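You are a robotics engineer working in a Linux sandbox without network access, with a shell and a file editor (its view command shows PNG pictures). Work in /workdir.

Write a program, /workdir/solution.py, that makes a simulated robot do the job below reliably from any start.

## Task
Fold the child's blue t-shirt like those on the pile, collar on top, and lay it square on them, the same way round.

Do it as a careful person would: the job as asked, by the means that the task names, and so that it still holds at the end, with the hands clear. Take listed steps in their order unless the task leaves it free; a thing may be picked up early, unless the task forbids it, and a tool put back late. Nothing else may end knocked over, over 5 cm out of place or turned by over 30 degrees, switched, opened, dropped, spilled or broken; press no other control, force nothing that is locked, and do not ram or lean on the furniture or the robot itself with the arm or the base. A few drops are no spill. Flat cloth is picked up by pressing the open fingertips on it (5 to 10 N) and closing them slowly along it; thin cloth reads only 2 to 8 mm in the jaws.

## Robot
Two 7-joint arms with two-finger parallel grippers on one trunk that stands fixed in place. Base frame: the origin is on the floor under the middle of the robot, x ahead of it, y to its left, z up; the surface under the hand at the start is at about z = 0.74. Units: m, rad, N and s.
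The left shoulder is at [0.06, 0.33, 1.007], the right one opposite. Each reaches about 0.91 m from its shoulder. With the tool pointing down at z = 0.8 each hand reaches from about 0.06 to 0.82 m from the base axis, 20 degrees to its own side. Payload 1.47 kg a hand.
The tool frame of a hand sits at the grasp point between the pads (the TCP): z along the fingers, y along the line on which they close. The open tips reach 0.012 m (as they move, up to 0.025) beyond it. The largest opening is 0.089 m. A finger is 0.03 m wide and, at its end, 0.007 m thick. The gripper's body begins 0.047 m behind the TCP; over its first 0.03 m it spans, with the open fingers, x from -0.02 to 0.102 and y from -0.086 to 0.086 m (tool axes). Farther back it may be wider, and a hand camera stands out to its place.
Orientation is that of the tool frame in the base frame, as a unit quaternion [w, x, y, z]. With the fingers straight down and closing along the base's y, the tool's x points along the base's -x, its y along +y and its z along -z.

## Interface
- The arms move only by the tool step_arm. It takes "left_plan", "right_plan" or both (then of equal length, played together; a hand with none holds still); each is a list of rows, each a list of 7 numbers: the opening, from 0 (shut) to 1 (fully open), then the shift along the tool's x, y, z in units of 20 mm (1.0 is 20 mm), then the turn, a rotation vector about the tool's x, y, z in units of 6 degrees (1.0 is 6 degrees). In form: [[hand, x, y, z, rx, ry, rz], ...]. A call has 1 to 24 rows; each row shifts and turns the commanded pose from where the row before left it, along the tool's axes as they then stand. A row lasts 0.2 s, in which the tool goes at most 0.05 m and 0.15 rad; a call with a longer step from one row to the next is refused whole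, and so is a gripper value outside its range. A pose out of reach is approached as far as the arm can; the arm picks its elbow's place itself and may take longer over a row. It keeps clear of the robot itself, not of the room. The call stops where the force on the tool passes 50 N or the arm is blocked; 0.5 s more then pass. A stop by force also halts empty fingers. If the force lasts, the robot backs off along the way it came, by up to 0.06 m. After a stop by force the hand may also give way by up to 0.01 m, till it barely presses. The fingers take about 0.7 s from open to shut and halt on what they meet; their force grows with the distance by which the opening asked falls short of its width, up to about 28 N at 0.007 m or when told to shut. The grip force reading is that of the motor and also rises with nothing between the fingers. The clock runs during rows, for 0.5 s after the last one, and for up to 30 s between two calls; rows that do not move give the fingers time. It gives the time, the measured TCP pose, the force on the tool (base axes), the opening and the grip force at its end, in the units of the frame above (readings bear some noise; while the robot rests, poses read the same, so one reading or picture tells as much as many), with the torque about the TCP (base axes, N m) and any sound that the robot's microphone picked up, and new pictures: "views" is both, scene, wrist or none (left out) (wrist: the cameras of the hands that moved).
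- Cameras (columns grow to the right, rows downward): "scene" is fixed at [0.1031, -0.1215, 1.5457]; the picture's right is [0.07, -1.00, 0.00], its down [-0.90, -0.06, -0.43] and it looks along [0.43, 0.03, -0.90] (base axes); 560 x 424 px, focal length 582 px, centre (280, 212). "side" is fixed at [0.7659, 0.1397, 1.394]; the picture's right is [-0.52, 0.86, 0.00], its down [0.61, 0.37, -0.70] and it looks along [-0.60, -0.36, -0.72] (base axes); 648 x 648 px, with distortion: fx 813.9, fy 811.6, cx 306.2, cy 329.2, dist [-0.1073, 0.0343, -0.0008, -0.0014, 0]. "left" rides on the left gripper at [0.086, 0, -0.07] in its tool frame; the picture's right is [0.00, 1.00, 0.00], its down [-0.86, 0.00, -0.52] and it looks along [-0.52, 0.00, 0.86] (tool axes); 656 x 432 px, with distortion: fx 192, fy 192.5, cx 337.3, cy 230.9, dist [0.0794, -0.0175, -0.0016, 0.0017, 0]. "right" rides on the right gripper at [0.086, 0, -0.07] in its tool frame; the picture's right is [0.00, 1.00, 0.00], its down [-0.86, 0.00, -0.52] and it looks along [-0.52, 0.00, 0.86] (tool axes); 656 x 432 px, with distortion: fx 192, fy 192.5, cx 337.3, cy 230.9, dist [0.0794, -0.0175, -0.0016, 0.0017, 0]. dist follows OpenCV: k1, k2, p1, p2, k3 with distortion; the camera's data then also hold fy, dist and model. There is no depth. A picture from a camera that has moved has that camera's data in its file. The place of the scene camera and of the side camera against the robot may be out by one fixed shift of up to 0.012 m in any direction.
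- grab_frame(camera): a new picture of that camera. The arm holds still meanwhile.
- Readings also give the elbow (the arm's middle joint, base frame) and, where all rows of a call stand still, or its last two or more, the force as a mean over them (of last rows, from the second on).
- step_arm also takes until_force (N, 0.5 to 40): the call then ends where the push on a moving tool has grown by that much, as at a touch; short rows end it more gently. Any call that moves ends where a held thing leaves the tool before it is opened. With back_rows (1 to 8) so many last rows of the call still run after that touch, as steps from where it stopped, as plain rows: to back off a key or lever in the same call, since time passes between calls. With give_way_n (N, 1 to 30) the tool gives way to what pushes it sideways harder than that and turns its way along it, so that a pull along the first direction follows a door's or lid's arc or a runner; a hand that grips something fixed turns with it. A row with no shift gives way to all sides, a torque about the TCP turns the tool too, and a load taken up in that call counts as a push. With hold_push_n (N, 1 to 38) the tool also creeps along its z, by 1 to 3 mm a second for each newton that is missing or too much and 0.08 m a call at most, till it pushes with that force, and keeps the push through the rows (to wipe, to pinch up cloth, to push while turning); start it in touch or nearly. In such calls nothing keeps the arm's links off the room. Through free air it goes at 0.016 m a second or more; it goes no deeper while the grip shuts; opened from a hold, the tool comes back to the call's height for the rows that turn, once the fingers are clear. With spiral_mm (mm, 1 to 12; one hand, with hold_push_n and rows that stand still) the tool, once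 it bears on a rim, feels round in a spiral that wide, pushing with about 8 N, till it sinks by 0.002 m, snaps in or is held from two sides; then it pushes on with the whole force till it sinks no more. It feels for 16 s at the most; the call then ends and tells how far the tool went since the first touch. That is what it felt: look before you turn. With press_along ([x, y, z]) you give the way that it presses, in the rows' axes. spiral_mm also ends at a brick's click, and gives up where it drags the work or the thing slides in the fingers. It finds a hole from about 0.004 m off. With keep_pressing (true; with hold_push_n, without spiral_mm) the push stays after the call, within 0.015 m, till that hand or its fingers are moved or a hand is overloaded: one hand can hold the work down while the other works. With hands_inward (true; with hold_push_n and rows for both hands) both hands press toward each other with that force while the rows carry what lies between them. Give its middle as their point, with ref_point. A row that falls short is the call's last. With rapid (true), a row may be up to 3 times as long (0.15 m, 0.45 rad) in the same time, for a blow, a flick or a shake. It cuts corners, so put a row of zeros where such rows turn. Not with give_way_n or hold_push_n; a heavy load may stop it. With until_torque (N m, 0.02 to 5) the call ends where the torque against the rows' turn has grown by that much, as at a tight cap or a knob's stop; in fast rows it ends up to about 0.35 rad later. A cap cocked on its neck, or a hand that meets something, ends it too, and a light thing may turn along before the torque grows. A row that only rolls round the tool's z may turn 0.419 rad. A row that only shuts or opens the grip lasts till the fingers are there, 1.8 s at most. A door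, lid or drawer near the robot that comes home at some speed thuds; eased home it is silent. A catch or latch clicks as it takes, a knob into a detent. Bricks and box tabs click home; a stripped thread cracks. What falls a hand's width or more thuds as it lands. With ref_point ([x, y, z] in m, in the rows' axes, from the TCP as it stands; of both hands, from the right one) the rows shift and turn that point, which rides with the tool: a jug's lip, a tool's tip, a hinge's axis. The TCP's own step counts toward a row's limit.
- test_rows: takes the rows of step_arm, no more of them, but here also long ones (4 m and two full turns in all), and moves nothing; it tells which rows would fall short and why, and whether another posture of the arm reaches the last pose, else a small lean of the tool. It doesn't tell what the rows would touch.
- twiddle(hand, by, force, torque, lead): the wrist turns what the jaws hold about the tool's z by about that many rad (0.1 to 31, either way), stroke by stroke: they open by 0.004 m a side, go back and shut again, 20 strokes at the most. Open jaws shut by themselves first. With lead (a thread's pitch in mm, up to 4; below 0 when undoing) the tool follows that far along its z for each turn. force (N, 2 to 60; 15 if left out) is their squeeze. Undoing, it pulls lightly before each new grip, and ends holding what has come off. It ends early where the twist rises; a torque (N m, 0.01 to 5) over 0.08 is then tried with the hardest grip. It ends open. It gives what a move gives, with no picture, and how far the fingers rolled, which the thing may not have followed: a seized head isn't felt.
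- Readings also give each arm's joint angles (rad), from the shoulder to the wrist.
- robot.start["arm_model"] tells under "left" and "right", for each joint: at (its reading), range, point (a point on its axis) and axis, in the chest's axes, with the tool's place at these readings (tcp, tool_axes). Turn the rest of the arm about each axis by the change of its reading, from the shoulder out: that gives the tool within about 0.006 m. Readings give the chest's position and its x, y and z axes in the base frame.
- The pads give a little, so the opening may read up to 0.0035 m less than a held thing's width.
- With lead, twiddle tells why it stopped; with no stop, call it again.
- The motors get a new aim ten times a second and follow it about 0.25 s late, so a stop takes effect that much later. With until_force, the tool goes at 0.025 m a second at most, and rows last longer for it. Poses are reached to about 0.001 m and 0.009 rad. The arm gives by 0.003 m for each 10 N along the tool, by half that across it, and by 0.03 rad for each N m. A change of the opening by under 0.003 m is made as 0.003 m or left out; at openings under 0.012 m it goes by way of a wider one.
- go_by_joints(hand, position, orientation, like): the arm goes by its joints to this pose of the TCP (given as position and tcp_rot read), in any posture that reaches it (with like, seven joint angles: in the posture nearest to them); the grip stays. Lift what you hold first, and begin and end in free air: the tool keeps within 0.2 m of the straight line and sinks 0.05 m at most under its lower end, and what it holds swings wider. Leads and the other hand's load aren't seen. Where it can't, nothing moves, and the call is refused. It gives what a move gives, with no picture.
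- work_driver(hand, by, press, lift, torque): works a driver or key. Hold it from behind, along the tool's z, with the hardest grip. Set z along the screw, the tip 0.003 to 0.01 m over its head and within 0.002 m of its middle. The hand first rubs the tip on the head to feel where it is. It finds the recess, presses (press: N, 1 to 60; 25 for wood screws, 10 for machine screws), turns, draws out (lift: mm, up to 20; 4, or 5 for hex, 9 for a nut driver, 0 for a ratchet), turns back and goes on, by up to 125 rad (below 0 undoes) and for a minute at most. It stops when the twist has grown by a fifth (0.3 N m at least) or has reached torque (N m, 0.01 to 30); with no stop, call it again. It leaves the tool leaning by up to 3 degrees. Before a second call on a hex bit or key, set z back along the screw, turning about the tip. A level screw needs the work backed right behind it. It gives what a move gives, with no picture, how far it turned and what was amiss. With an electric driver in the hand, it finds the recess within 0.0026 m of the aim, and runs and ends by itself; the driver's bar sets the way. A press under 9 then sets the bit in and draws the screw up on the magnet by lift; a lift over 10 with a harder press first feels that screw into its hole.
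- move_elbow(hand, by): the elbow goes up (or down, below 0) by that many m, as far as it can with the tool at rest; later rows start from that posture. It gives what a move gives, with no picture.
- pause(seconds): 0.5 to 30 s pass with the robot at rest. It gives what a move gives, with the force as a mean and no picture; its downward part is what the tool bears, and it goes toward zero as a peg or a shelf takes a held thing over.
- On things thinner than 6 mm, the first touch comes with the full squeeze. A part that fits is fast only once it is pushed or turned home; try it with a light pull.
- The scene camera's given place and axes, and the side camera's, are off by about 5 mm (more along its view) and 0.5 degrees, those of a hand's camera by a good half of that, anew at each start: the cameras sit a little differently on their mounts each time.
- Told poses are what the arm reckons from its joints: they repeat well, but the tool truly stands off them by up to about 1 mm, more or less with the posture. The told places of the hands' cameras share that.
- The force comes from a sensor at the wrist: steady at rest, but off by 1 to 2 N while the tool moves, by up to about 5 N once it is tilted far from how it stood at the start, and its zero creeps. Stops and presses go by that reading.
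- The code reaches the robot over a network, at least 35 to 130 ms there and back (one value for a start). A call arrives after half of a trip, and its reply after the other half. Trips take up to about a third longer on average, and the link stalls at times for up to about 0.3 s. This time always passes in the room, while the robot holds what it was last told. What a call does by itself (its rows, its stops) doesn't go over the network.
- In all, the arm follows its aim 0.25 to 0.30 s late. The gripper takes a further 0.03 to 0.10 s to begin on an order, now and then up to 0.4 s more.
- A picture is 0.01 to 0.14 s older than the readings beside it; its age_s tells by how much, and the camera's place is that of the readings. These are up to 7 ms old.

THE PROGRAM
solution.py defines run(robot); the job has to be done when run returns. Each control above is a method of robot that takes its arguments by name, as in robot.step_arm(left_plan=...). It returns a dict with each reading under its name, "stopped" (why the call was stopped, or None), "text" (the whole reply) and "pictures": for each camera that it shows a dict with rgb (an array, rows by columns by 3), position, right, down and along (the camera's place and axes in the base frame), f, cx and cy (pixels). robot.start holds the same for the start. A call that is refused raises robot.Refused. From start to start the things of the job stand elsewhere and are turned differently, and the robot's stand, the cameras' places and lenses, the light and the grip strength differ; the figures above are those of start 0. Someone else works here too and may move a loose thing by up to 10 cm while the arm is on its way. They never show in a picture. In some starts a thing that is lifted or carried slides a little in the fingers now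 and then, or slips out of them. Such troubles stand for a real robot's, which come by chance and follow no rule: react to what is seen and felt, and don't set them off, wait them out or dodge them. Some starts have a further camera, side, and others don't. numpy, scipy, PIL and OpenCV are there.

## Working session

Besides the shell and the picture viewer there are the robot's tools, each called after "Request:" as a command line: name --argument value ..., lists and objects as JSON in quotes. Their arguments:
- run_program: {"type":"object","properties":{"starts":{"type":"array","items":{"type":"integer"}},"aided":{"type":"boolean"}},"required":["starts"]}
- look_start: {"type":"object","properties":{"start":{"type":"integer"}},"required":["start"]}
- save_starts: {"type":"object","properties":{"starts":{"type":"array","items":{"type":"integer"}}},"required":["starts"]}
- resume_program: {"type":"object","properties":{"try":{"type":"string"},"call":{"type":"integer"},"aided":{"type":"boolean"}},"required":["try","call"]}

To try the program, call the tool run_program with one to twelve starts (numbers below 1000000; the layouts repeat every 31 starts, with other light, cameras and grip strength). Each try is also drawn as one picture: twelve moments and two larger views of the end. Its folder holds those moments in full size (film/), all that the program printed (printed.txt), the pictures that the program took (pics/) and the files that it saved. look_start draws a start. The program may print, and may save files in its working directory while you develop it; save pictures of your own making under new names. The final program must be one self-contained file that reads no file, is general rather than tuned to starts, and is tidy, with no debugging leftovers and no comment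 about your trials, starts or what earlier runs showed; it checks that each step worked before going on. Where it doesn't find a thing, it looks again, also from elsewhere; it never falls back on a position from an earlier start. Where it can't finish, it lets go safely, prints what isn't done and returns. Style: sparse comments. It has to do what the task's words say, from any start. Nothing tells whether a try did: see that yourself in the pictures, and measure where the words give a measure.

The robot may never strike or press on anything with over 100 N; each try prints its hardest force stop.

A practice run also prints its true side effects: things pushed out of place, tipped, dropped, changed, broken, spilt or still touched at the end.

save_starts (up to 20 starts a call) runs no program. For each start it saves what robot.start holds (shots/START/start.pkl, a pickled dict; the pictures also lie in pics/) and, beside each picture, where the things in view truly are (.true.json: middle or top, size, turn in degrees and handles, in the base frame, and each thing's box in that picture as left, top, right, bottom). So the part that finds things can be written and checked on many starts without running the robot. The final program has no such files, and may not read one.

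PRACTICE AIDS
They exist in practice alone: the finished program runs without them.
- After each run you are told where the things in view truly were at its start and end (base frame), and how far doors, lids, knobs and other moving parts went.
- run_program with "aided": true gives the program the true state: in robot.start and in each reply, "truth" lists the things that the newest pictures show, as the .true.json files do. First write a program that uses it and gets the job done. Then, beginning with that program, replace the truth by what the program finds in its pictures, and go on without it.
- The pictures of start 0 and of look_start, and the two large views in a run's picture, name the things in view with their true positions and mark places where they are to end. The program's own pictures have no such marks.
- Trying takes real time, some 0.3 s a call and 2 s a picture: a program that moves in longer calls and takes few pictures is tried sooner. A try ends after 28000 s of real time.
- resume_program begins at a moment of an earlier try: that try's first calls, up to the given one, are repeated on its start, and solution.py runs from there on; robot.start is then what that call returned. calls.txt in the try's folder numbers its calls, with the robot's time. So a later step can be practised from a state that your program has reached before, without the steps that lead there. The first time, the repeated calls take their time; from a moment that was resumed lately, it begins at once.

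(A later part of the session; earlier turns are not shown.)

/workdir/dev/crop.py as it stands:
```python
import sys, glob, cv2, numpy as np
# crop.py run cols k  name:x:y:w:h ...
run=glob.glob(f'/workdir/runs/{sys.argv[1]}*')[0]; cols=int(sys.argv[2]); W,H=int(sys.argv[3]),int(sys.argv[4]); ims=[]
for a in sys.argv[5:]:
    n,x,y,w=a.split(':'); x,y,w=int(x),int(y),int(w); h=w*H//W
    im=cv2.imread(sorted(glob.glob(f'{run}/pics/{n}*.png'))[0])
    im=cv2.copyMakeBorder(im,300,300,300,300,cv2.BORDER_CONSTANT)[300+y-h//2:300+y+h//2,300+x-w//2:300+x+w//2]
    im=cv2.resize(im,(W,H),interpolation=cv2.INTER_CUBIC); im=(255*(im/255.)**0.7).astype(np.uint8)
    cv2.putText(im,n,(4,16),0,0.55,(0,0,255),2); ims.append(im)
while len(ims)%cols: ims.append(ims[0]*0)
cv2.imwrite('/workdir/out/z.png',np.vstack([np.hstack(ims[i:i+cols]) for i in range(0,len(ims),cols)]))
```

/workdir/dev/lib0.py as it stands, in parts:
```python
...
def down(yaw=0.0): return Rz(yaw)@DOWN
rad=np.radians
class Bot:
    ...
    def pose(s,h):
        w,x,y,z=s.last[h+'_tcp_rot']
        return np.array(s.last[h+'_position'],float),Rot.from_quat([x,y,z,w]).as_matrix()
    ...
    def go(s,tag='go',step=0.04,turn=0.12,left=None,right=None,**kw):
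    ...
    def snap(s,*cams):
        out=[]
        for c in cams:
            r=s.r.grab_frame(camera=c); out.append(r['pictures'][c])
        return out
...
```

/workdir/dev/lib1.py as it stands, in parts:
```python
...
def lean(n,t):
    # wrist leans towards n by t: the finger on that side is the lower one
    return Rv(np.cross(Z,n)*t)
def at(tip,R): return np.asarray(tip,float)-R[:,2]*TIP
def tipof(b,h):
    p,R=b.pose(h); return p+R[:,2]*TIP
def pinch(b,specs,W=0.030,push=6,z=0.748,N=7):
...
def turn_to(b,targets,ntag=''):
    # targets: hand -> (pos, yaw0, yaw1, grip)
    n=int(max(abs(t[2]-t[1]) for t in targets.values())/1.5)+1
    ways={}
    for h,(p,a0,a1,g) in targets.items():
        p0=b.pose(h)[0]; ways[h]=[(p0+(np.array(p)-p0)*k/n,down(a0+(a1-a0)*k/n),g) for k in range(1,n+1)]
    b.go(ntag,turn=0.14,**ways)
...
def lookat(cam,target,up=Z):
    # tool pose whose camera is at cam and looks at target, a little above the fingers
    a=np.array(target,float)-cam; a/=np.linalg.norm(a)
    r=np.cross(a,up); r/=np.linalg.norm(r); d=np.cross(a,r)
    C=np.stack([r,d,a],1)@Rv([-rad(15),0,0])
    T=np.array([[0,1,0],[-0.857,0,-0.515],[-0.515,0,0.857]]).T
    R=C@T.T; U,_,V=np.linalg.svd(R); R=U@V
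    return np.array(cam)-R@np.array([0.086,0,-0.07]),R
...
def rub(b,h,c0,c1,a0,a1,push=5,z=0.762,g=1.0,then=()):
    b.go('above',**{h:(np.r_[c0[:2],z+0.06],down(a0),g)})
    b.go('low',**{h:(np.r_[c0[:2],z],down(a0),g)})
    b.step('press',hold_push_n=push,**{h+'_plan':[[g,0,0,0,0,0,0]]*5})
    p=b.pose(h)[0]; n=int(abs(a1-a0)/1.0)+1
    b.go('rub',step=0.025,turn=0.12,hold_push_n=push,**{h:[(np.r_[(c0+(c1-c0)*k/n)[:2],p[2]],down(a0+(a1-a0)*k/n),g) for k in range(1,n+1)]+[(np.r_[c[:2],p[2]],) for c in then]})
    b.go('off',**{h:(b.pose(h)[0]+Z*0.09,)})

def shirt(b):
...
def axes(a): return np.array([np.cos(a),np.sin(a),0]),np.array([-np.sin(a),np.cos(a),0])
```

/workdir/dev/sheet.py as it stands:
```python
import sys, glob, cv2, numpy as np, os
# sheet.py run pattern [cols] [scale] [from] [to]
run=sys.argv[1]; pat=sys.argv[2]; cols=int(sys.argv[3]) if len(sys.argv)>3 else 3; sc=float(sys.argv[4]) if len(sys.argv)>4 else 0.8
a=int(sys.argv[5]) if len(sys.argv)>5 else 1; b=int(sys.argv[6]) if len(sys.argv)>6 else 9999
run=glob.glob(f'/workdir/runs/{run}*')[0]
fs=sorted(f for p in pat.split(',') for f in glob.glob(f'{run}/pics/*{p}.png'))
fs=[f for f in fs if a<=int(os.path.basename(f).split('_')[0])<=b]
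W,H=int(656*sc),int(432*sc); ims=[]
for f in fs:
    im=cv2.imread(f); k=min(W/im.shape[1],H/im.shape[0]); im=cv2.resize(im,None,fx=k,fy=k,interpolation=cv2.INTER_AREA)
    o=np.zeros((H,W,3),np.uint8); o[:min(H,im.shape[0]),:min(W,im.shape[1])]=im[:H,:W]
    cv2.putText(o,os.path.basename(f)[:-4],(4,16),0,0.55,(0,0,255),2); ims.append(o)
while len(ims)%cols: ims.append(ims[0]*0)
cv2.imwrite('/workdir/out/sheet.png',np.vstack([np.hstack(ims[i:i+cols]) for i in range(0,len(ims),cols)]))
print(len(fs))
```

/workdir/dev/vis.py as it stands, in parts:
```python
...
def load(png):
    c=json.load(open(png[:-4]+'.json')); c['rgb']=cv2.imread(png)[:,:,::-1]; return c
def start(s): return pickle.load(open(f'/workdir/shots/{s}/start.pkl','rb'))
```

```bash
cd /workdir; head -40 runs/014_start12/printed.txt | cut -c1-260; python3 dev/sheet.py 014 left,right,scene 4 0.6 1 75
```

```text
   T [0.47, 0.054, 0.747] sl [[0.249, 0.016, 0.752], [0.244, 0.088, 0.758], [0.58, 0.007, 0.748], [0.586, 0.088, 0.751]] cor [[0.241, 0.15], [0.24, -0.039], [0.664, -0.035], [0.666, 0.145]] top 0.766 neck [0.671, 0.057, 0.742]
   P [0.458, -0.428, 0.771] -75.0
   P [0.468, -0.415, 0.75] -77.0
   packet [0.453 0.054] ang -0.3 L 425 W 189
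[above] t=45.9 r [0.471, 0.054, 0.821] F [0.1, 0.2, -0.2] w 0.0889 q [1.1, 0.5, -0.4, 1.8, 0.2, 0.8, 2.2] 
[low] t=47.0 r [0.47, 0.055, 0.76] F [-0.2, 0.3, 0.7] w 0.0889 q [1.0, 0.6, -0.3, 1.8, 0.3, 0.7, 2.1] 
[press] t=48.7 r [0.471, 0.056, 0.757] F [0.7, -0.4, 4.2] w 0.0893 q [1.0, 0.6, -0.3, 1.8, 0.3, 0.7, 2.1] 
[rub] t=49.9 r [0.508, 0.017, 0.755] F [-0.7, 0.9, 3.7] w 0.0897 q [0.9, 0.6, -0.3, 1.8, 0.3, 0.7, 2.0] 
[off] t=51.9 r [0.509, 0.016, 0.842] F [-0.1, 0.1, -0.1] w 0.0889 q [1.0, 0.5, -0.4, 1.8, 0.2, 0.9, 2.1] 
   T [0.502, 0.02, 0.746] sl [[0.282, -0.007, 0.751], [0.282, 0.066, 0.758], [0.61, -0.03, 0.747], [0.615, 0.052, 0.751]] cor [[0.269, -0.061], [0.689, -0.078], [0.694, 0.11], [0.284, 0.128]] top 0.764 neck [0.7, 0.02, 0.742]
   P [0.458, -0.428, 0.771] -75.0
   P [0.468, -0.415, 0.75] -77.0
   packet [0.483 0.025] ang -2.3 L 420 W 189
[above] t=58.7 l [0.702, 0.083, 0.814] F [-0.1, -0.5, 0.1] w 0.0355 q [0.4, 1.2, -0.3, 0.6, 0.4, 1.5, 1.8] 
[above] t=58.7 r [0.695, -0.056, 0.818] F [0.0, 0.3, 0.0] w 0.0351 q [0.4, 1.3, -0.3, 0.4, 0.4, 1.6, 1.9] 
      >> ['right hand out of reach, approached as far as the arm can: row 4 (row 4: the arm is stretched; short by 0.008 m and 0.017 rad)']
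[low] t=60.6 l [0.702, 0.083, 0.777] F [0.1, -0.2, 0.0] w 0.0355 q [0.4, 1.3, -0.3, 0.6, 0.4, 1.4, 1.8] 
[low] t=60.6 r [0.697, -0.056, 0.797] F [0.0, 0.0, -0.2] w 0.0351 q [0.4, 1.4, -0.2, 0.3, 0.3, 1.6, 1.9] 
      >> ['right hand out of reach, approached as far as the arm can: row 2 (row 2: the arm is stretched; short by 0.021 m and 0.017 rad)']
[press] t=62.0 l [0.702, 0.083, 0.77] F [0.3, 1.0, 4.3] w 0.0359 q [0.4, 1.2, -0.3, 0.6, 0.4, 1.4, 1.8] 
[press] t=62.0 r [0.695, -0.055, 0.784] F [0.0, 0.1, -0.1] w 0.0351 q [0.4, 1.4, -0.2, 0.2, 0.3, 1.6, 1.9] 
[close] t=64.2 l [0.685, 0.082, 0.77] F [1.6, -0.5, 5.6] w 0.0035 q [0.5, 1.1, -0.3, 0.9, 0.4, 1.3, 1.8] 
[close] t=64.2 r [0.68, -0.053, 0.768] F [0.9, -0.2, 4.2] w 0.0 q [0.4, 1.6, -0.2, -0.1, 0.3, 1.7, 2.0] 
      >> ['right hand out of reach, approached as far as the arm can: row 8 (row 8: joint 4 at its end (1 is at the shoulder); short by 0.001 m and 0.0 rad)']
[fold1] t=65.8 l [0.676, 0.082, 0.782] F [0.0, -0.3, 0.1] w 0.002 q [0.5, 1.0, -0.3, 1.0, 0.4, 1.3, 1.8] 
[fold1] t=65.8 r [0.68, -0.053, 0.768] F [0.5, -0.1, 4.3] w 0.0 q [0.4, 1.6, -0.2, -0.1, 0.3, 1.7, 2.0] 
      >> ['right hand out of reach, approached as far as the arm can: row 1 (row 1: joint 4 at its end (1 is at the shoulder); short by 0.019 m and 0.017 rad)']
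[fold1] t=67.7 l [0.646, 0.083, 0.808] F [0.5, -1.5, -0.7] w 0.002 q [0.6, 0.8, -0.4, 1.3, 0.4, 1.2, 1.7] 
[fold1] t=67.7 r [0.678, -0.052, 0.768] F [-0.7, 0.7, 2.9] w 0.0 q [0.4, 1.6, -0.2, -0.1, 0.3, 1.7, 2.0] 
      >> ['right hand out of reach, approached as far as the arm can: row 1 (row 1: joint 4 at its end (1 is at the shoulder); short by 0.04 m and 0.035 rad)']
[fold2] t=68.8 l [0.607, 0.083, 0.815] F [1.2, -2.1, -0.6] w 0.002 q [0.7, 0.7, -0.4, 1.6, 0.4, 1.0, 1.8] 
[fold2] t=68.8 r [0.677, -0.051, 0.768] F [-1.4, 2.0, 2.7] w 0.0 q [0.4, 1.6, -0.2, -0.1, 0.3, 1.7, 2.0] 
      >> ['right hand out of reach, approached as far as the arm can: row 1 (row 1: joint 4 at its end (1 is at the shoulder); short by 0.043 m and 0.035 rad)']
[open] t=69.8 l [0.578, 0.081, 0.813] F [3.6, -4.0, -1.7] w 0.002 q [0.7, 0.6, -0.4, 1.7, 0.4, 1.0, 1.8] 
[open] t=69.8 r [0.675, -0.05, 0.768] F [-3.1, 3.8, 3.1] w 0.0 q [0.4, 1.6, -0.2, -0.1, 0.3, 1.7, 2.0] 
      >> ['right hand out of reach, approached as far as the arm can: row 1 (row 1: joint 4 at its end (1 is at the shoulder); short by 0.036 m and 0.0 rad)']
[up] t=71.5 l [0.564, 0.104, 0.832] F [0.0, -0.2, 0.1] w 0.0331 q [0.8, 0.5, -0.4, 1.8, 0.3, 1.0, 1.8] 
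[up] t=71.5 r [0.676, -0.052, 0.768] F [0.1, 0.6, 2.5] w 0.0328 q [0.4, 1.6, -0.2, -0.1, 0.3, 1.7, 2.0] 
      >> ['right hand out of reach, approached as far as the arm can: row 1 (row 1: joint 4 at its end (1 is at the shoulder); short by 0.036 m and 0.0 rad)']
   T [0.503, 0.017, 0.748] sl [[0.284, -0.011, 0.752], [0.283, 0.063, 0.757], [0.608, -0.036, 0.749], [0.616, 0.045, 0.757]] cor [[0.272, -0.066], [0.653, -0.071], [0.691, 0.091], [0.283, 0.125]] top 0.776 neck [0.654, 0.01, 0.747]
17
```

View /workdir/out/sheet.png

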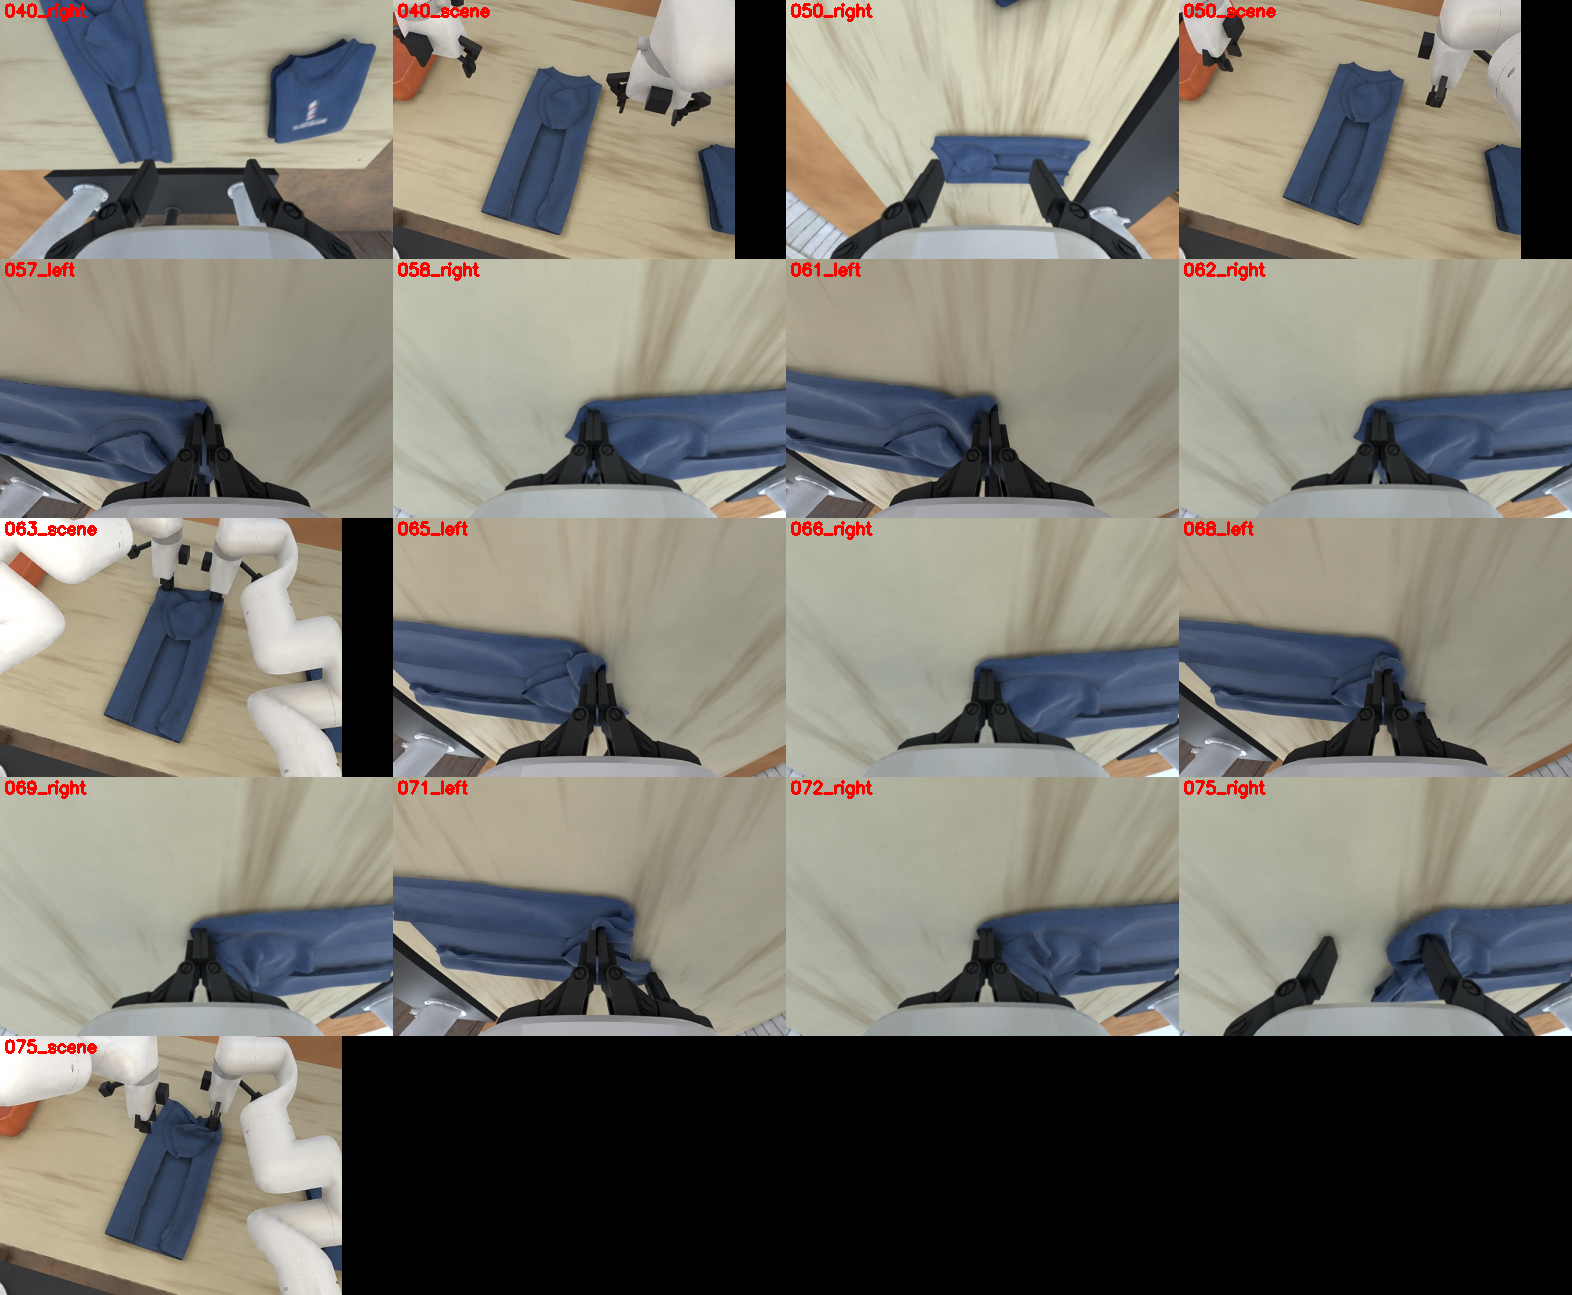

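```bash
cd /workdir; python3 - <<'E'
import pickle,json
d=pickle.load(open('shots/0/start.pkl','rb'))
print([k for k in d])
m=d['arm_model']
for k,v in m.items():
    print(k)
    if isinstance(v,dict):
        for a,b in v.items():
            if isinstance(b,list) and b and isinstance(b[0],dict):
                for j in b: print('   ',j)
            else: print('  ',a,b)
E
grep -n "leant" runs/014_start12/printed.txt | head -3 | cut -c1-250; sed -n 44,60p runs/014_start12/printed.txt | cut -c1-200
```

```text
['stopped', 'text', 't', 'left_position', 'left_tcp_rot', 'left_force', 'left_wrist_torque', 'left_grip_width', 'left_finger_force', 'left_joint angles', 'left_elbow', 'right_position', 'right_tcp_rot', 'right_force', 'right_wrist_torque', 'right_grip_width', 'right_finger_force', 'right_joint angles', 'right_elbow', 'chest position', 'chest axes', 'pictures', 'arm_model']
left
   at [0.50457, -0.04451, 0.05341, 1.86262, 0.00262, 1.32244, -2.58379]
   range [[-3.05433, 3.05433], [-2.02458, 2.05949], [-3.05433, 3.05433], [-0.05236, 3.15905], [-3.05433, 3.05433], [-1.65806, 3.10669], [-3.05433, 3.05433]]
   point [[0.06, 0.33, 0.0], [0.06, 0.33, 0.0], [0.0486, 0.3363, 0.2927], [0.0931, 0.3085, 0.295], [0.3909, 0.1227, 0.2863], [0.3909, 0.1227, 0.2863], [0.4555, 0.0824, 0.1894]]
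   axis [[0.0, 0.0, -1.0], [0.4835, 0.8754, 0.0], [0.0389, -0.0215, -0.999], [0.5294, 0.8483, 0.0024], [-0.8228, 0.5128, 0.2449], [0.5289, 0.8487, -0.0002], [-0.0007, 0.0007, 1.0]]
   slides [False, False, False, False, False, False, False]
   tcp [0.4556, 0.0823, 0.0396]
   tool_axes [[-1.0, -0.0005, -0.0007], [-0.0005, 1.0, -0.0007], [0.0007, -0.0007, -1.0]]
right
   at [1.29835, -0.75189, -0.71593, 2.14588, -0.4688, 1.60396, -2.42601]
   range [[-3.05433, 3.05433], [-2.02458, 2.05949], [-3.05433, 3.05433], [-0.05236, 3.15905], [-3.05433, 3.05433], [-1.65806, 3.10669], [-3.05433, 3.05433]]
   point [[0.06, -0.33, 0.0], [0.06, -0.33, 0.0], [0.0062, -0.5227, 0.214], [0.0471, -0.5041, 0.2411], [0.3266, -0.3077, 0.3223], [0.3266, -0.3077, 0.3223], [0.3844, -0.258, 0.2254]]
   axis [[0.0, 0.0, 1.0], [-0.9631, 0.2691, 0.0], [-0.1838, -0.6578, 0.7304], [-0.5976, 0.6647, 0.4483], [0.7548, 0.655, 0.035], [-0.6553, 0.7554, -0.0036], [0.0039, -0.0014, -1.0]]
   slides [False, False, False, False, False, False, False]
   tcp [0.385, -0.2582, 0.0756]
   tool_axes [[-1.0, 0.0011, -0.0039], [0.0011, 1.0, -0.0014], [0.0039, -0.0014, -1.0]]
45:      >> ['right hand out of reach, approached as far as the arm can: row 1 (row 1: joint 4 at its end (1 is at the shoulder); short by 0.037 m and 0.035 rad)', 'the left forearm leant on something, up to 20 N']
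47:      >> ['right hand out of reach, approached as far as the arm can: row 1 (row 1: joint 4 at its end (1 is at the shoulder); short by 0.036 m and 0.035 rad)', 'the left forearm leant on something, up to 19 N']
49:      >> ['the left forearm leant on something, up to 19 N']
[above] t=81.6 r [0.673, -0.049, 0.771] F [-0.2, 0.0, -0.2] w 0.0889 q [0.4, 1.6, -0.2, -0.1, 0.3, 1.7, 1.9] 
      >> ['right hand out of reach, approached as far as the arm can: row 1 (row 1: joint 4 at its end (1 is at the shoulder); short by 0.037 m and 0.035 rad)', 'the left forearm leant on something, u
[low] t=82.5 r [0.672, -0.048, 0.77] F [-0.3, -0.1, 0.0] w 0.0889 q [0.4, 1.6, -0.2, -0.1, 0.3, 1.7, 1.9] 
      >> ['right hand out of reach, approached as far as the arm can: row 1 (row 1: joint 4 at its end (1 is at the shoulder); short by 0.036 m and 0.035 rad)', 'the left forearm leant on something, u
[press] t=84.1 r [0.672, -0.047, 0.76] F [0.2, -0.1, 2.8] w 0.0893 q [0.4, 1.6, -0.2, -0.1, 0.3, 1.7, 1.9] 
      >> ['the left forearm leant on something, up to 19 N']
[rub] t=84.9 r [0.672, -0.047, 0.76] F [0.3, -1.1, 2.7] w 0.0893 q [0.4, 1.6, -0.2, -0.1, 0.3, 1.7, 1.9] 
      >> ['right hand out of reach, approached as far as the arm can: row 1 (row 1: joint 4 at its end (1 is at the shoulder); short by 0.018 m and 0.105 rad)', 'the left forearm leant on something, u
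[rub] t=87.5 r [0.655, -0.008, 0.759] F [1.9, 0.0, 3.6] w 0.0889 q [0.4, 1.6, -0.2, -0.1, 0.3, 1.7, 3.1] 
      >> ['right hand out of reach, approached as far as the arm can: row 10 (row 10: joint 4, 7 at its end (1 is at the shoulder); short by 0.001 m and 0.017 ra', 'the left forearm leant on something
[rub] t=88.3 r [0.655, -0.008, 0.759] F [1.9, 0.1, 3.6] w 0.0889 q [0.4, 1.6, -0.2, -0.1, 0.3, 1.7, 3.1] 
      >> ['right hand out of reach, approached as far as the arm can: row 1 (row 1: joint 4, 7 at its end (1 is at the shoulder); short by 0.004 m and 0.105 rad)', 'the left forearm leant on something
[off] t=90.4 r [0.654, -0.008, 0.846] F [0.0, 0.1, 0.0] w 0.0889 q [0.5, 1.4, -0.4, 0.0, 0.5, 1.8, 3.1] 
      >> ['the left forearm leant on something, up to 19 N']
   T [0.503, 0.029, 0.747] sl [[0.286, -0.013, 0.752], [0.283, 0.062, 0.757], [0.612, -0.017, 0.749], [0.593, 0.087, 0.752]] cor [[0.282, 0.124], [0.276, -0.068], [0.686, -0.026], [0.684, 0.117]] top 
   P [0.468, -0.415, 0.75] -77.0
   packet [0.482 0.024] ang -1.0 L 409 W 192
```

View /workdir/runs/014_start12/film.png

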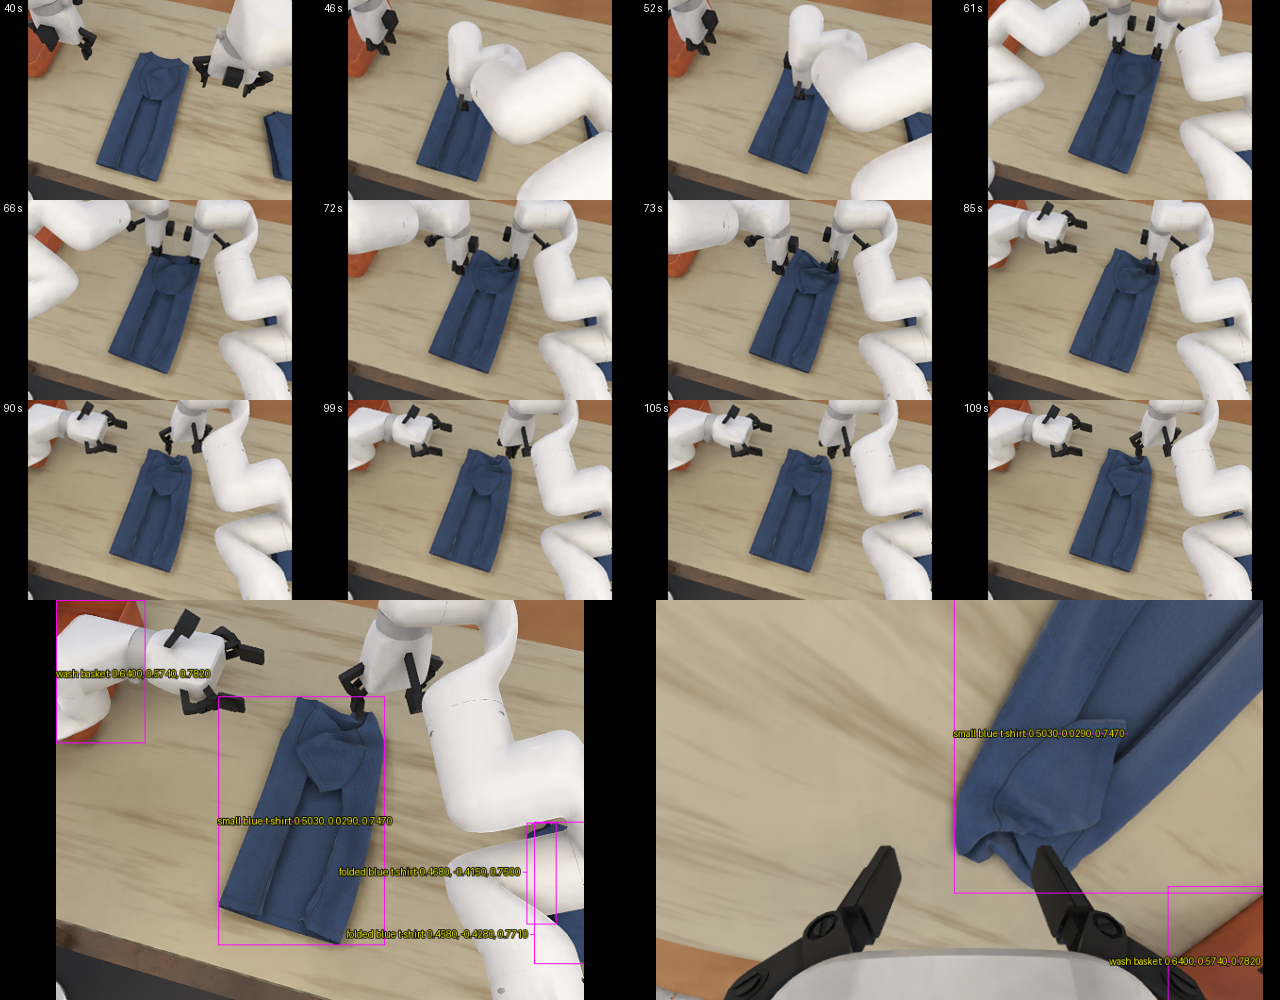

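```bash
cd /workdir; cat > dev/e11.py <<'E'
def run(robot):
    b=Bot(robot)
    b.go('',left=([0.45,0.25,1.0],down(rad(270)),1))
    pc=np.array([0.458,-0.428,0]); pa=rad(15); pu,pv=axes(pa)
    c=np.array([0.332,0.055,0]); a=np.pi
    turn_to(b,{'right':(c+Z*0.88,-rad(270),-rad(90),1),'left':([0.42,0.3,1.0],rad(270),rad(90),1)})
    off=0.025
    st=pc+pu*(0.27-off)
    rub(b,'right',c-axes(a)[0]*off,st+pv*0.25,a-rad(270),pa-rad(270),then=[st])
    b.go('',right=([0.6,-0.45,0.98],),left=lookat(np.array([0.46,0.03,0.99]),[0.55,-0.38,0.77]))
    c,a,L,Wd=shirt(b); u,v=axes(a)
    F=down(a-rad(270)); n=-u; R=lean(n,rad(10))@F; bite=0.035; W=0.047
    p=c-u*(L/2-bite)
    b.go('above',right=(at(np.r_[(p+n*W/2)[:2],0.83],R),R,W/0.0888))
    pinch(b,{'right':(p,n,R)},W,z=0.750,N=8)
    b.snap('left','right')
    q=tipof(b,'right'); q[2]=0
    e=pc-pu*(0.11-0.035)
    R=lean(-pu,rad(30))@down(pa-rad(270))
    d=(e-q)
    b.go('lift',step=0.02,right=(at(q+d*0.05+Z*0.82,R),R,0)); b.snap('left')
    for k,z in ((0.3,0.825),(0.5,0.81),(0.75,0.797)):
        b.go('pull',step=0.02,right=(at(q+d*k+Z*z,R),R,0)); b.snap('left')
    b.go('pull',step=0.02,right=(at(e+Z*0.792,R),R,0)); b.snap('left','right')
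    p=b.pose('right')[0]
    b.go('open',right=[(p-pu*0.004,None,0.25),(p-pu*0.012,None,0.45),(p-pu*0.024+Z*0.01,None,0.45),(p-pu*0.036+Z*0.03,None,0.45),(p-pu*0.04+Z*0.09,None,0.45)])
    b.go('look',right=(pc+np.array([0,0.05,0.97]),down(pa-rad(270)),1))
    shirt(b); b.snap('left')
E
cat dev/lib0.py dev/lib1.py dev/e11.py > solution.py
```

```text
(no output)
```

Request:
resume_program --try "011_start12" --call 55 --aided true

```text
start 12: the program ran to its end; ended at 112 s after 31 calls; force stops 0; side effects: none; picture: runs/015_start12/film.png
truly, at the start (base frame, m): small blue t-shirt middle [0.475, 0.057, 0.742], its own corners (two of the hem, then the upper outer ends) [[0.242, -0.108, 0.742], [0.245, 0.225, 0.742], [0.592, 0.309, 0.743], [0.588, -0.196, 0.743]], the middle of its top edge [0.678, 0.056, 0.742], 100% lying open; folded blue t-shirt middle [0.458, -0.428, 0.771], turned -75.0 degrees; folded blue t-shirt middle [0.468, -0.415, 0.75], turned -77.0 degrees
truly, at the end (base frame, m): small blue t-shirt middle [0.46, -0.431, 0.794], its own corners (two of the hem, then the upper outer ends) [[0.544, -0.376, 0.79], [0.557, -0.445, 0.791], [0.484, -0.4, 0.789], [0.42, -0.362, 0.791]], the middle of its top edge [0.568, -0.415, 0.784], 27% lying open; folded blue t-shirt middle [0.458, -0.428, 0.771], turned -75.0 degrees; folded blue t-shirt middle [0.468, -0.416, 0.75], turned -77.0 degrees
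 0.823] F [-0.1, 0.0, -0.1] w 0.0889 q [1.7, 0.4, -0.8, 2.1, 0.4, 0.8, -0.9] 
[low] t=76.3 r [0.357, 0.056, 0.762] F [0.0, 0.6, 0.6] w 0.0889 q [1.6, 0.5, -0.7, 2.2, 0.5, 0.6, -1.0] 
[press] t=77.9 r [0.358, 0.056, 0.759] F [-1.1, -0.1, 4.0] w 0.0889 q [1.6, 0.5, -0.7, 2.1, 0.5, 0.6, -1.0] 
[rub] t=83.3 r [0.63, -0.122, 0.758] F [-1.0, 0.5, 3.5] w 0.0897 q [1.1, 1.0, -0.9, 1.6, 0.9, 1.0, 1.1] 
[rub] t=86.0 r [0.696, -0.364, 0.758] F [-1.3, 1.6, 5.8] w 0.0897 q [0.5, 1.1, -0.9, 1.4, 0.9, 1.1, 0.8] 
[off] t=87.2 r [0.694, -0.364, 0.844] F [-0.4, 0.3, -0.4] w 0.0889 q [0.6, 0.9, -0.9, 1.4, 0.8, 1.2, 0.8] 
   T [0.71, -0.357, 0.753] sl [[0.782, -0.291, 0.747], [0.806, -0.37, 0.749], [0.734, -0.327, 0.747], [0.663, -0.293, 0.749]] cor [[0.596, -0.29], [0.649, -0.478], [0.841, -0.411], [0.774, -0.239]] top 0.784 neck [0.821, -0.328, 0.742]
   P [0.458, -0.428, 0.771] -75.0
   P [0.468, -0.415, 0.75] -77.0
   packet [ 0.713 -0.352] ang 19.2 L 203 W 195
[above] t=93.4 r [0.624, -0.383, 0.856] F [-0.3, 0.3, 0.2] w 0.0472 q [0.8, 0.6, -1.1, 1.9, 0.8, 0.9, 0.6] 
[low] t=94.7 r [0.624, -0.385, 0.774] F [-0.1, 0.1, 0.3] w 0.0472 q [0.7, 0.8, -0.9, 1.9, 1.0, 0.8, 0.5] 
[press] t=96.1 r [0.624, -0.383, 0.768] F [-3.5, 1.4, 7.6] w 0.0476 q [0.7, 0.8, -0.9, 1.9, 1.0, 0.8, 0.5] 
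[close] t=98.5 r [0.645, -0.377, 0.768] F [-2.2, 0.0, 5.3] w 0.0082 q [0.7, 0.8, -0.9, 1.8, 1.0, 0.8, 0.5] 
[lift] t=100.1 r [0.623, -0.382, 0.839] F [-0.4, 0.1, -0.1] w 0.0074 q [0.7, 0.4, -0.8, 2.2, 1.3, 0.5, 0.2] 
[pull] t=101.7 r [0.558, -0.4, 0.847] F [-0.3, -0.2, 0.0] w 0.0074 q [0.8, 0.2, -0.9, 2.4, 1.3, 0.3, 0.1] 
[pull] t=103.1 r [0.504, -0.415, 0.832] F [0.1, 0.0, 0.1] w 0.0074 q [0.8, 0.1, -0.9, 2.5, 1.3, 0.3, -0.0] 
[pull] t=104.7 r [0.439, -0.433, 0.819] F [-0.3, 0.2, 0.3] w 0.0074 q [0.8, -0.2, -1.0, 2.7, 1.3, 0.1, -0.2] 
[pull] t=106.2 r [0.374, -0.451, 0.814] F [0.2, 0.1, 0.3] w 0.0074 q [0.4, -0.4, -0.8, 2.9, 1.0, 0.1, -0.1] 
[open] t=108.4 r [0.335, -0.461, 0.904] F [-0.4, 0.1, 0.1] w 0.0398 q [-0.5, -0.8, -0.2, 3.0, 0.4, 0.6, 0.3] 
[look] t=110.8 r [0.457, -0.379, 0.97] F [-0.2, 0.1, -0.2] w 0.0889 q [-0.5, -0.3, 0.3, 2.3, 0.1, 1.1, 1.1] 
   T [0.46, -0.431, 0.794] sl [[0.544, -0.376, 0.79], [0.557, -0.445, 0.791], [0.484, -0.4, 0.789], [0.42, -0.362, 0.791]] cor [[0.351, -0.358], [0.391, -0.543], [0.581, -0.503], [0.543, -0.322]] top 0.822 neck [0.568, -0.415, 0.784]
   P [0.458, -0.428, 0.771] -75.0
   P [0.468, -0.416, 0.75] -77.0
   packet [ 0.466 -0.43 ] ang 11.9 L 195 W 189
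```

```bash
cd /workdir; ls runs/015_start12/pics | grep png | tr '\n' ' '; L=($(ls runs/015_start12/pics | grep left.png | sed 's/.png//')); R=($(ls runs/015_start12/pics | grep right.png | sed 's/.png//')); python3 dev/crop.py 015 3 520 400 ${L[2]}:300:175:200 ${L[3]}:320:175:180 ${L[4]}:340:175:160 ${L[5]}:370:175:160 ${L[6]}:390:175:160 ${L[7]}:390:175:160 ${R[1]}:330:260:400 ${R[2]}:300:240:400 ${R[3]}:330:130:320
```

```text
068_left.png 082_right.png 082_scene.png 088_left.png 089_right.png 091_left.png 093_left.png 095_left.png 098_left.png 100_left.png 101_right.png 105_right.png 105_scene.png 106_left.png 
```

View /workdir/out/z.png

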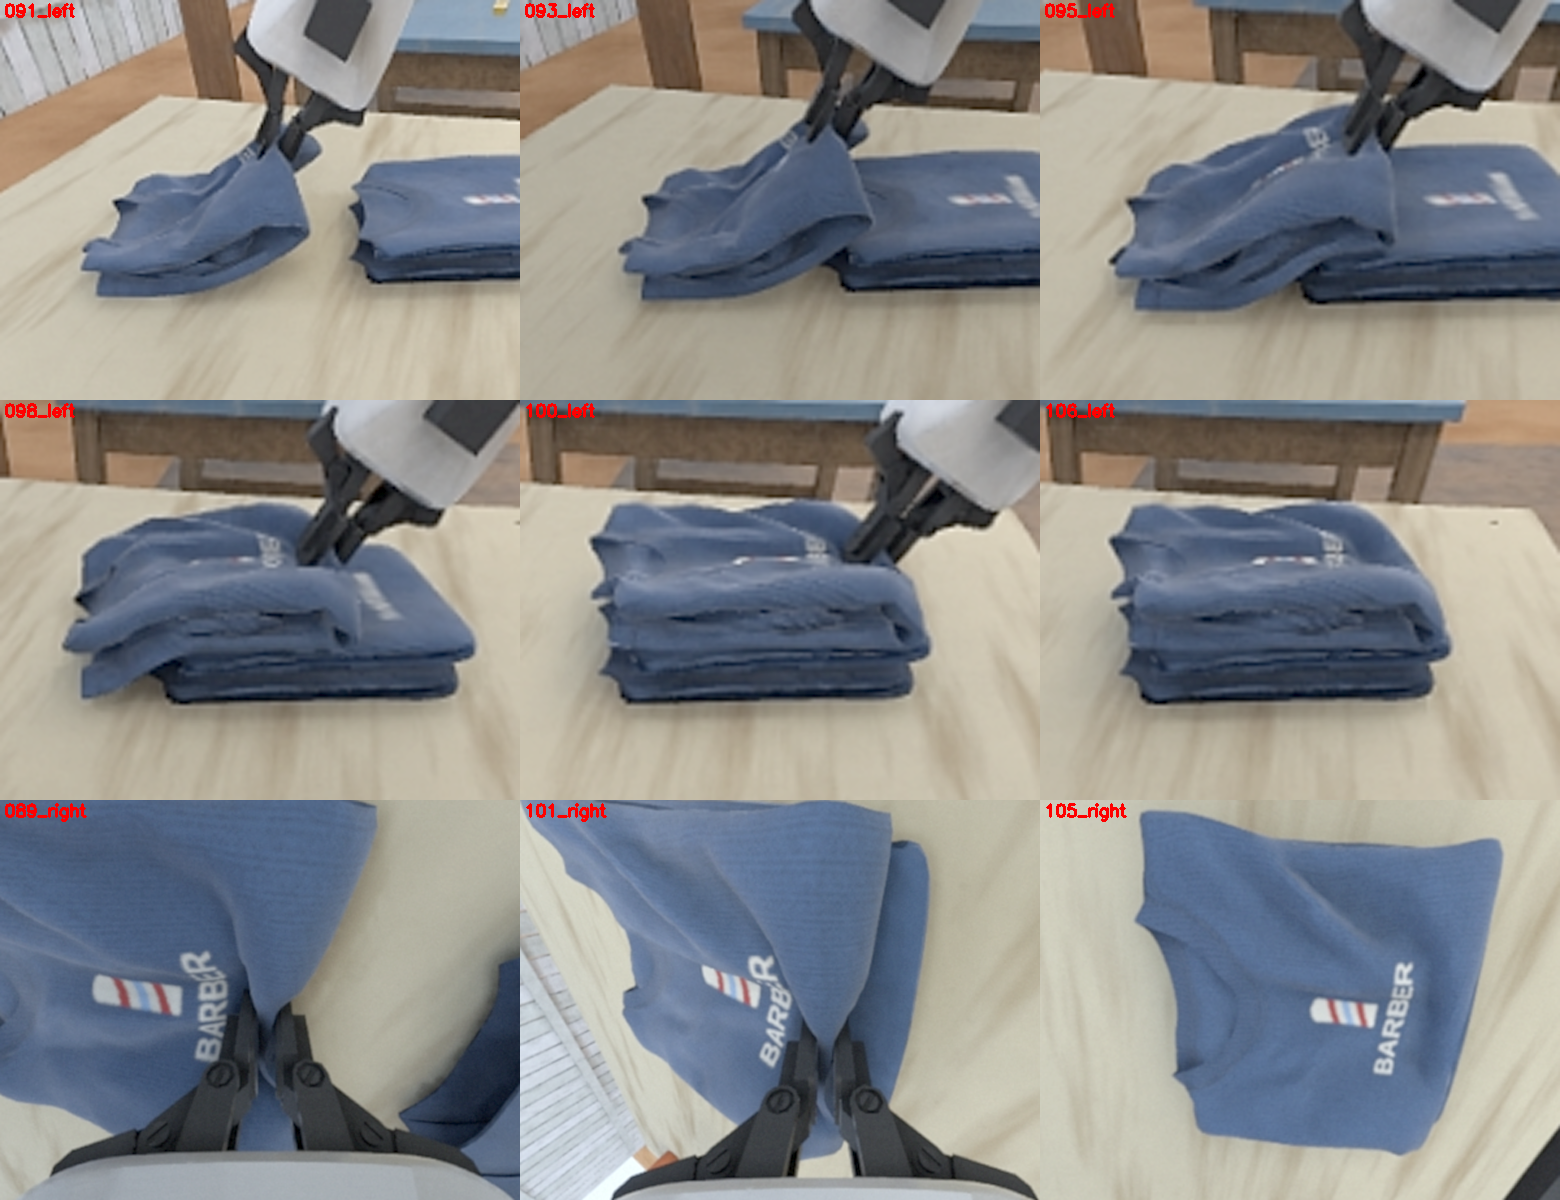

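```bash
cd /workdir; cat > dev/stats.py <<'E'
import pickle,json,glob,numpy as np,cv2,sys
sys.path.insert(0,'dev'); from vis import *
for s in sorted(int(d.split('/')[-1]) for d in glob.glob('shots/*')):
    d=start(s); th={}
    for f in sorted(glob.glob(f'shots/{s}/pics/*.true.json')):
        for t in json.load(open(f))['things']: th[(t['name'],tuple(t['centre']))]=t
    sh=[t for t in th.values() if 'neck' in t][0]; bk=[t for t in th.values() if 'basket' in t['name']]
    lv=[]
    for c in ('left','right'):
        im=cv2.blur(d['pictures'][c]['rgb'].astype(np.float32),(3,3))[:260]; q=(im[...,2]-im[...,0])/(im[...,2]+im[...,0]+20)
        br=im.mean(2)
        lv.append('%s cloth %.2f/%.2f tab %.2f'%(c[0],*np.percentile(q[q>0.15],[10,50]) if (q>0.15).sum()>200 else (0,0),np.median(q[(q<0.1)&(br>130)])))
    print(s,'z',sh['centre'][2],'L',np.round(d['left_position'],2).tolist(),'R',np.round(d['right_position'],2).tolist(),'%.2f %.2f'%(d['left_tcp_rot'][2],d['right_tcp_rot'][2]),'bk',bk[0]['centre'][:2] if bk else '',d['arm_model']['left']['point'][0][1],d['chest position'][2],*lv)
E
python3 dev/stats.py
```

```text
  File "/workdir/dev/stats.py", line 12
    lv.append('%s cloth %.2f/%.2f tab %.2f'%(c[0],*np.percentile(q[q>0.15],[10,50]) if (q>0.15).sum()>200 else (0,0),np.median(q[(q<0.1)&(br>130)])))
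                                                                                    ^^
SyntaxError: invalid syntax
```

```bash
cd /workdir; sed -i 's/\*np.percentile(q\[q>0.15\],\[10,50\]) if (q>0.15).sum()>200 else (0,0)/*(np.percentile(q[q>0.15],[10,50]) if (q>0.15).sum()>200 else (0,0))/' dev/stats.py; python3 dev/stats.py 2>&1 | cut -c1-190
```

```text
0 z 0.742 L [0.46, 0.08, 1.05] R [0.39, -0.26, 1.08] 1.00 1.00 bk  0.33 1.007 l cloth 0.20/0.22 tab -0.15 r cloth 0.22/0.23 tab -0.14
1 z 0.742 L [0.43, 0.18, 1.04] R [0.44, -0.22, 1.06] 1.00 1.00 bk  0.33 1.0071 l cloth 0.21/0.23 tab -0.14 r cloth 0.24/0.26 tab -0.12
2 z 0.742 L [0.41, 0.22, 1.07] R [0.43, -0.16, 1.06] 1.00 1.00 bk  0.33 1.007 l cloth 0.21/0.25 tab -0.12 r cloth 0.24/0.26 tab -0.13
3 z 0.742 L [0.44, 0.15, 1.05] R [0.5, -0.26, 1.01] 1.00 1.00 bk  0.33 1.0068 l cloth 0.19/0.22 tab -0.15 r cloth 0.21/0.23 tab -0.14
4 z 0.742 L [0.43, 0.17, 1.03] R [0.47, -0.24, 0.99] 1.00 1.00 bk  0.33 1.007 l cloth 0.21/0.23 tab -0.13 r cloth 0.17/0.19 tab -0.19
5 z 0.742 L [0.44, 0.14, 1.03] R [0.52, -0.19, 0.98] 1.00 1.00 bk  0.33 1.0071 l cloth 0.26/0.29 tab -0.08 r cloth 0.23/0.25 tab -0.12
6 z 0.742 L [0.42, 0.2, 1.08] R [0.41, -0.22, 1.03] 1.00 1.00 bk  0.33 1.0069 l cloth 0.19/0.20 tab -0.17 r cloth 0.19/0.21 tab -0.16
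7 z 0.742 L [0.43, 0.18, 1.07] R [0.48, -0.23, 1.01] 1.00 1.00 bk  0.33 1.0072 l cloth 0.23/0.25 tab -0.12 r cloth 0.23/0.26 tab -0.11
8 z 0.742 L [0.41, 0.21, 1.08] R [0.43, -0.16, 1.04] 1.00 1.00 bk  0.33 1.007 l cloth 0.24/0.27 tab -0.09 r cloth 0.27/0.29 tab -0.09
9 z 0.742 L [0.42, 0.2, 1.01] R [0.45, -0.11, 0.98] 1.00 1.00 bk  0.33 1.007 l cloth 0.25/0.28 tab -0.09 r cloth 0.22/0.25 tab -0.13
10 z 0.742 L [0.47, 0.24, 1.01] R [0.44, -0.15, 1.01] 1.00 1.00 bk [0.62, 0.56] 0.33 1.0072 l cloth 0.25/0.27 tab -0.10 r cloth 0.20/0.22 tab -0.15
11 z 0.742 L [0.44, 0.15, 1.02] R [0.42, -0.2, 1.03] 1.00 1.00 bk  0.33 1.007 l cloth 0.19/0.22 tab -0.16 r cloth 0.25/0.27 tab -0.11
12 z 0.742 L [0.46, 0.21, 1.01] R [0.44, -0.16, 1.06] 1.00 1.00 bk  0.33 1.0071 l cloth 0.26/0.27 tab -0.10 r cloth 0.28/0.30 tab -0.07
13 z 0.742 L [0.41, 0.22, 1.08] R [0.46, -0.07, 1.04] 1.00 1.00 bk  0.33 1.007 l cloth 0.22/0.26 tab -0.12 r cloth 0.25/0.27 tab -0.10
14 z 0.742 L [0.43, 0.18, 1.02] R [0.44, -0.15, 1.0] 1.00 1.00 bk  0.33 1.0069 l cloth 0.26/0.28 tab -0.10 r cloth 0.24/0.26 tab -0.11
15 z 0.742 L [0.45, 0.29, 0.99] R [0.45, -0.1, 1.0] 1.00 1.00 bk [0.62, 0.61] 0.33 1.0072 l cloth 0.21/0.23 tab -0.13 r cloth 0.18/0.20 tab -0.18
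16 z 0.742 L [0.43, 0.17, 1.01] R [0.42, -0.2, 1.08] 1.00 1.00 bk  0.33 1.007 l cloth 0.20/0.23 tab -0.15 r cloth 0.20/0.22 tab -0.16
17 z 0.742 L [0.45, 0.28, 0.98] R [0.38, -0.09, 1.06] 1.00 1.00 bk [0.62, 0.61] 0.33 1.007 l cloth 0.19/0.22 tab -0.15 r cloth 0.21/0.23 tab -0.15
18 z 0.742 L [0.49, 0.22, 0.99] R [0.57, -0.3, 0.99] 1.00 1.00 bk [0.62, 0.56] 0.33 1.007 l cloth 0.19/0.22 tab -0.15 r cloth 0.16/0.18 tab -0.18
19 z 0.742 L [0.47, 0.2, 1.0] R [0.44, -0.14, 1.06] 1.00 1.00 bk  0.33 1.0068 l cloth 0.28/0.30 tab -0.08 r cloth 0.25/0.27 tab -0.11
20 z 0.742 L [0.43, 0.17, 1.05] R [0.43, -0.17, 1.08] 1.00 1.00 bk  0.33 1.007 l cloth 0.18/0.21 tab -0.16 r cloth 0.22/0.23 tab -0.14
21 z 0.742 L [0.45, 0.28, 1.03] R [0.44, -0.15, 1.05] 1.00 1.00 bk  0.33 1.007 l cloth 0.23/0.25 tab -0.12 r cloth 0.22/0.24 tab -0.13
22 z 0.742 L [0.44, 0.28, 1.02] R [0.45, -0.12, 0.99] 1.00 1.00 bk  0.33 1.007 l cloth 0.19/0.21 tab -0.16 r cloth 0.22/0.24 tab -0.13
23 z 0.742 L [0.47, 0.25, 1.03] R [0.41, -0.21, 1.08] 1.00 1.00 bk [0.62, 0.56] 0.33 1.007 l cloth 0.21/0.23 tab -0.14 r cloth 0.24/0.26 tab -0.12
24 z 0.742 L [0.47, 0.25, 0.99] R [0.43, -0.18, 1.08] 1.00 1.00 bk [0.62, 0.56] 0.33 1.0072 l cloth 0.20/0.22 tab -0.14 r cloth 0.21/0.23 tab -0.14
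25 z 0.742 L [0.45, 0.09, 1.03] R [0.46, -0.29, 1.0] 1.00 1.00 bk  0.33 1.007 l cloth 0.18/0.20 tab -0.17 r cloth 0.18/0.20 tab -0.17
26 z 0.742 L [0.4, 0.24, 1.08] R [0.48, -0.1, 1.05] 1.00 1.00 bk  0.33 1.007 l cloth 0.22/0.26 tab -0.11 r cloth 0.23/0.25 tab -0.12
27 z 0.742 L [0.47, 0.4, 1.0] R [0.38, -0.07, 1.06] 1.00 1.00 bk [0.62, 0.66] 0.33 1.007 l cloth 0.21/0.23 tab -0.14 r cloth 0.22/0.25 tab -0.13
28 z 0.742 L [0.43, 0.18, 1.02] R [0.49, -0.26, 0.99] 1.00 1.00 bk  0.33 1.0071 l cloth 0.23/0.25 tab -0.12 r cloth 0.18/0.20 tab -0.16
29 z 0.742 L [0.43, 0.16, 0.99] R [0.58, -0.27, 0.99] 1.00 1.00 bk  0.33 1.007 l cloth 0.23/0.27 tab -0.11 r cloth 0.24/0.26 tab -0.11
30 z 0.742 L [0.49, 0.21, 0.99] R [0.42, -0.2, 1.03] 1.00 1.00 bk [0.62, 0.56] 0.33 1.0071 l cloth 0.21/0.23 tab -0.14 r cloth 0.22/0.24 tab -0.13
```

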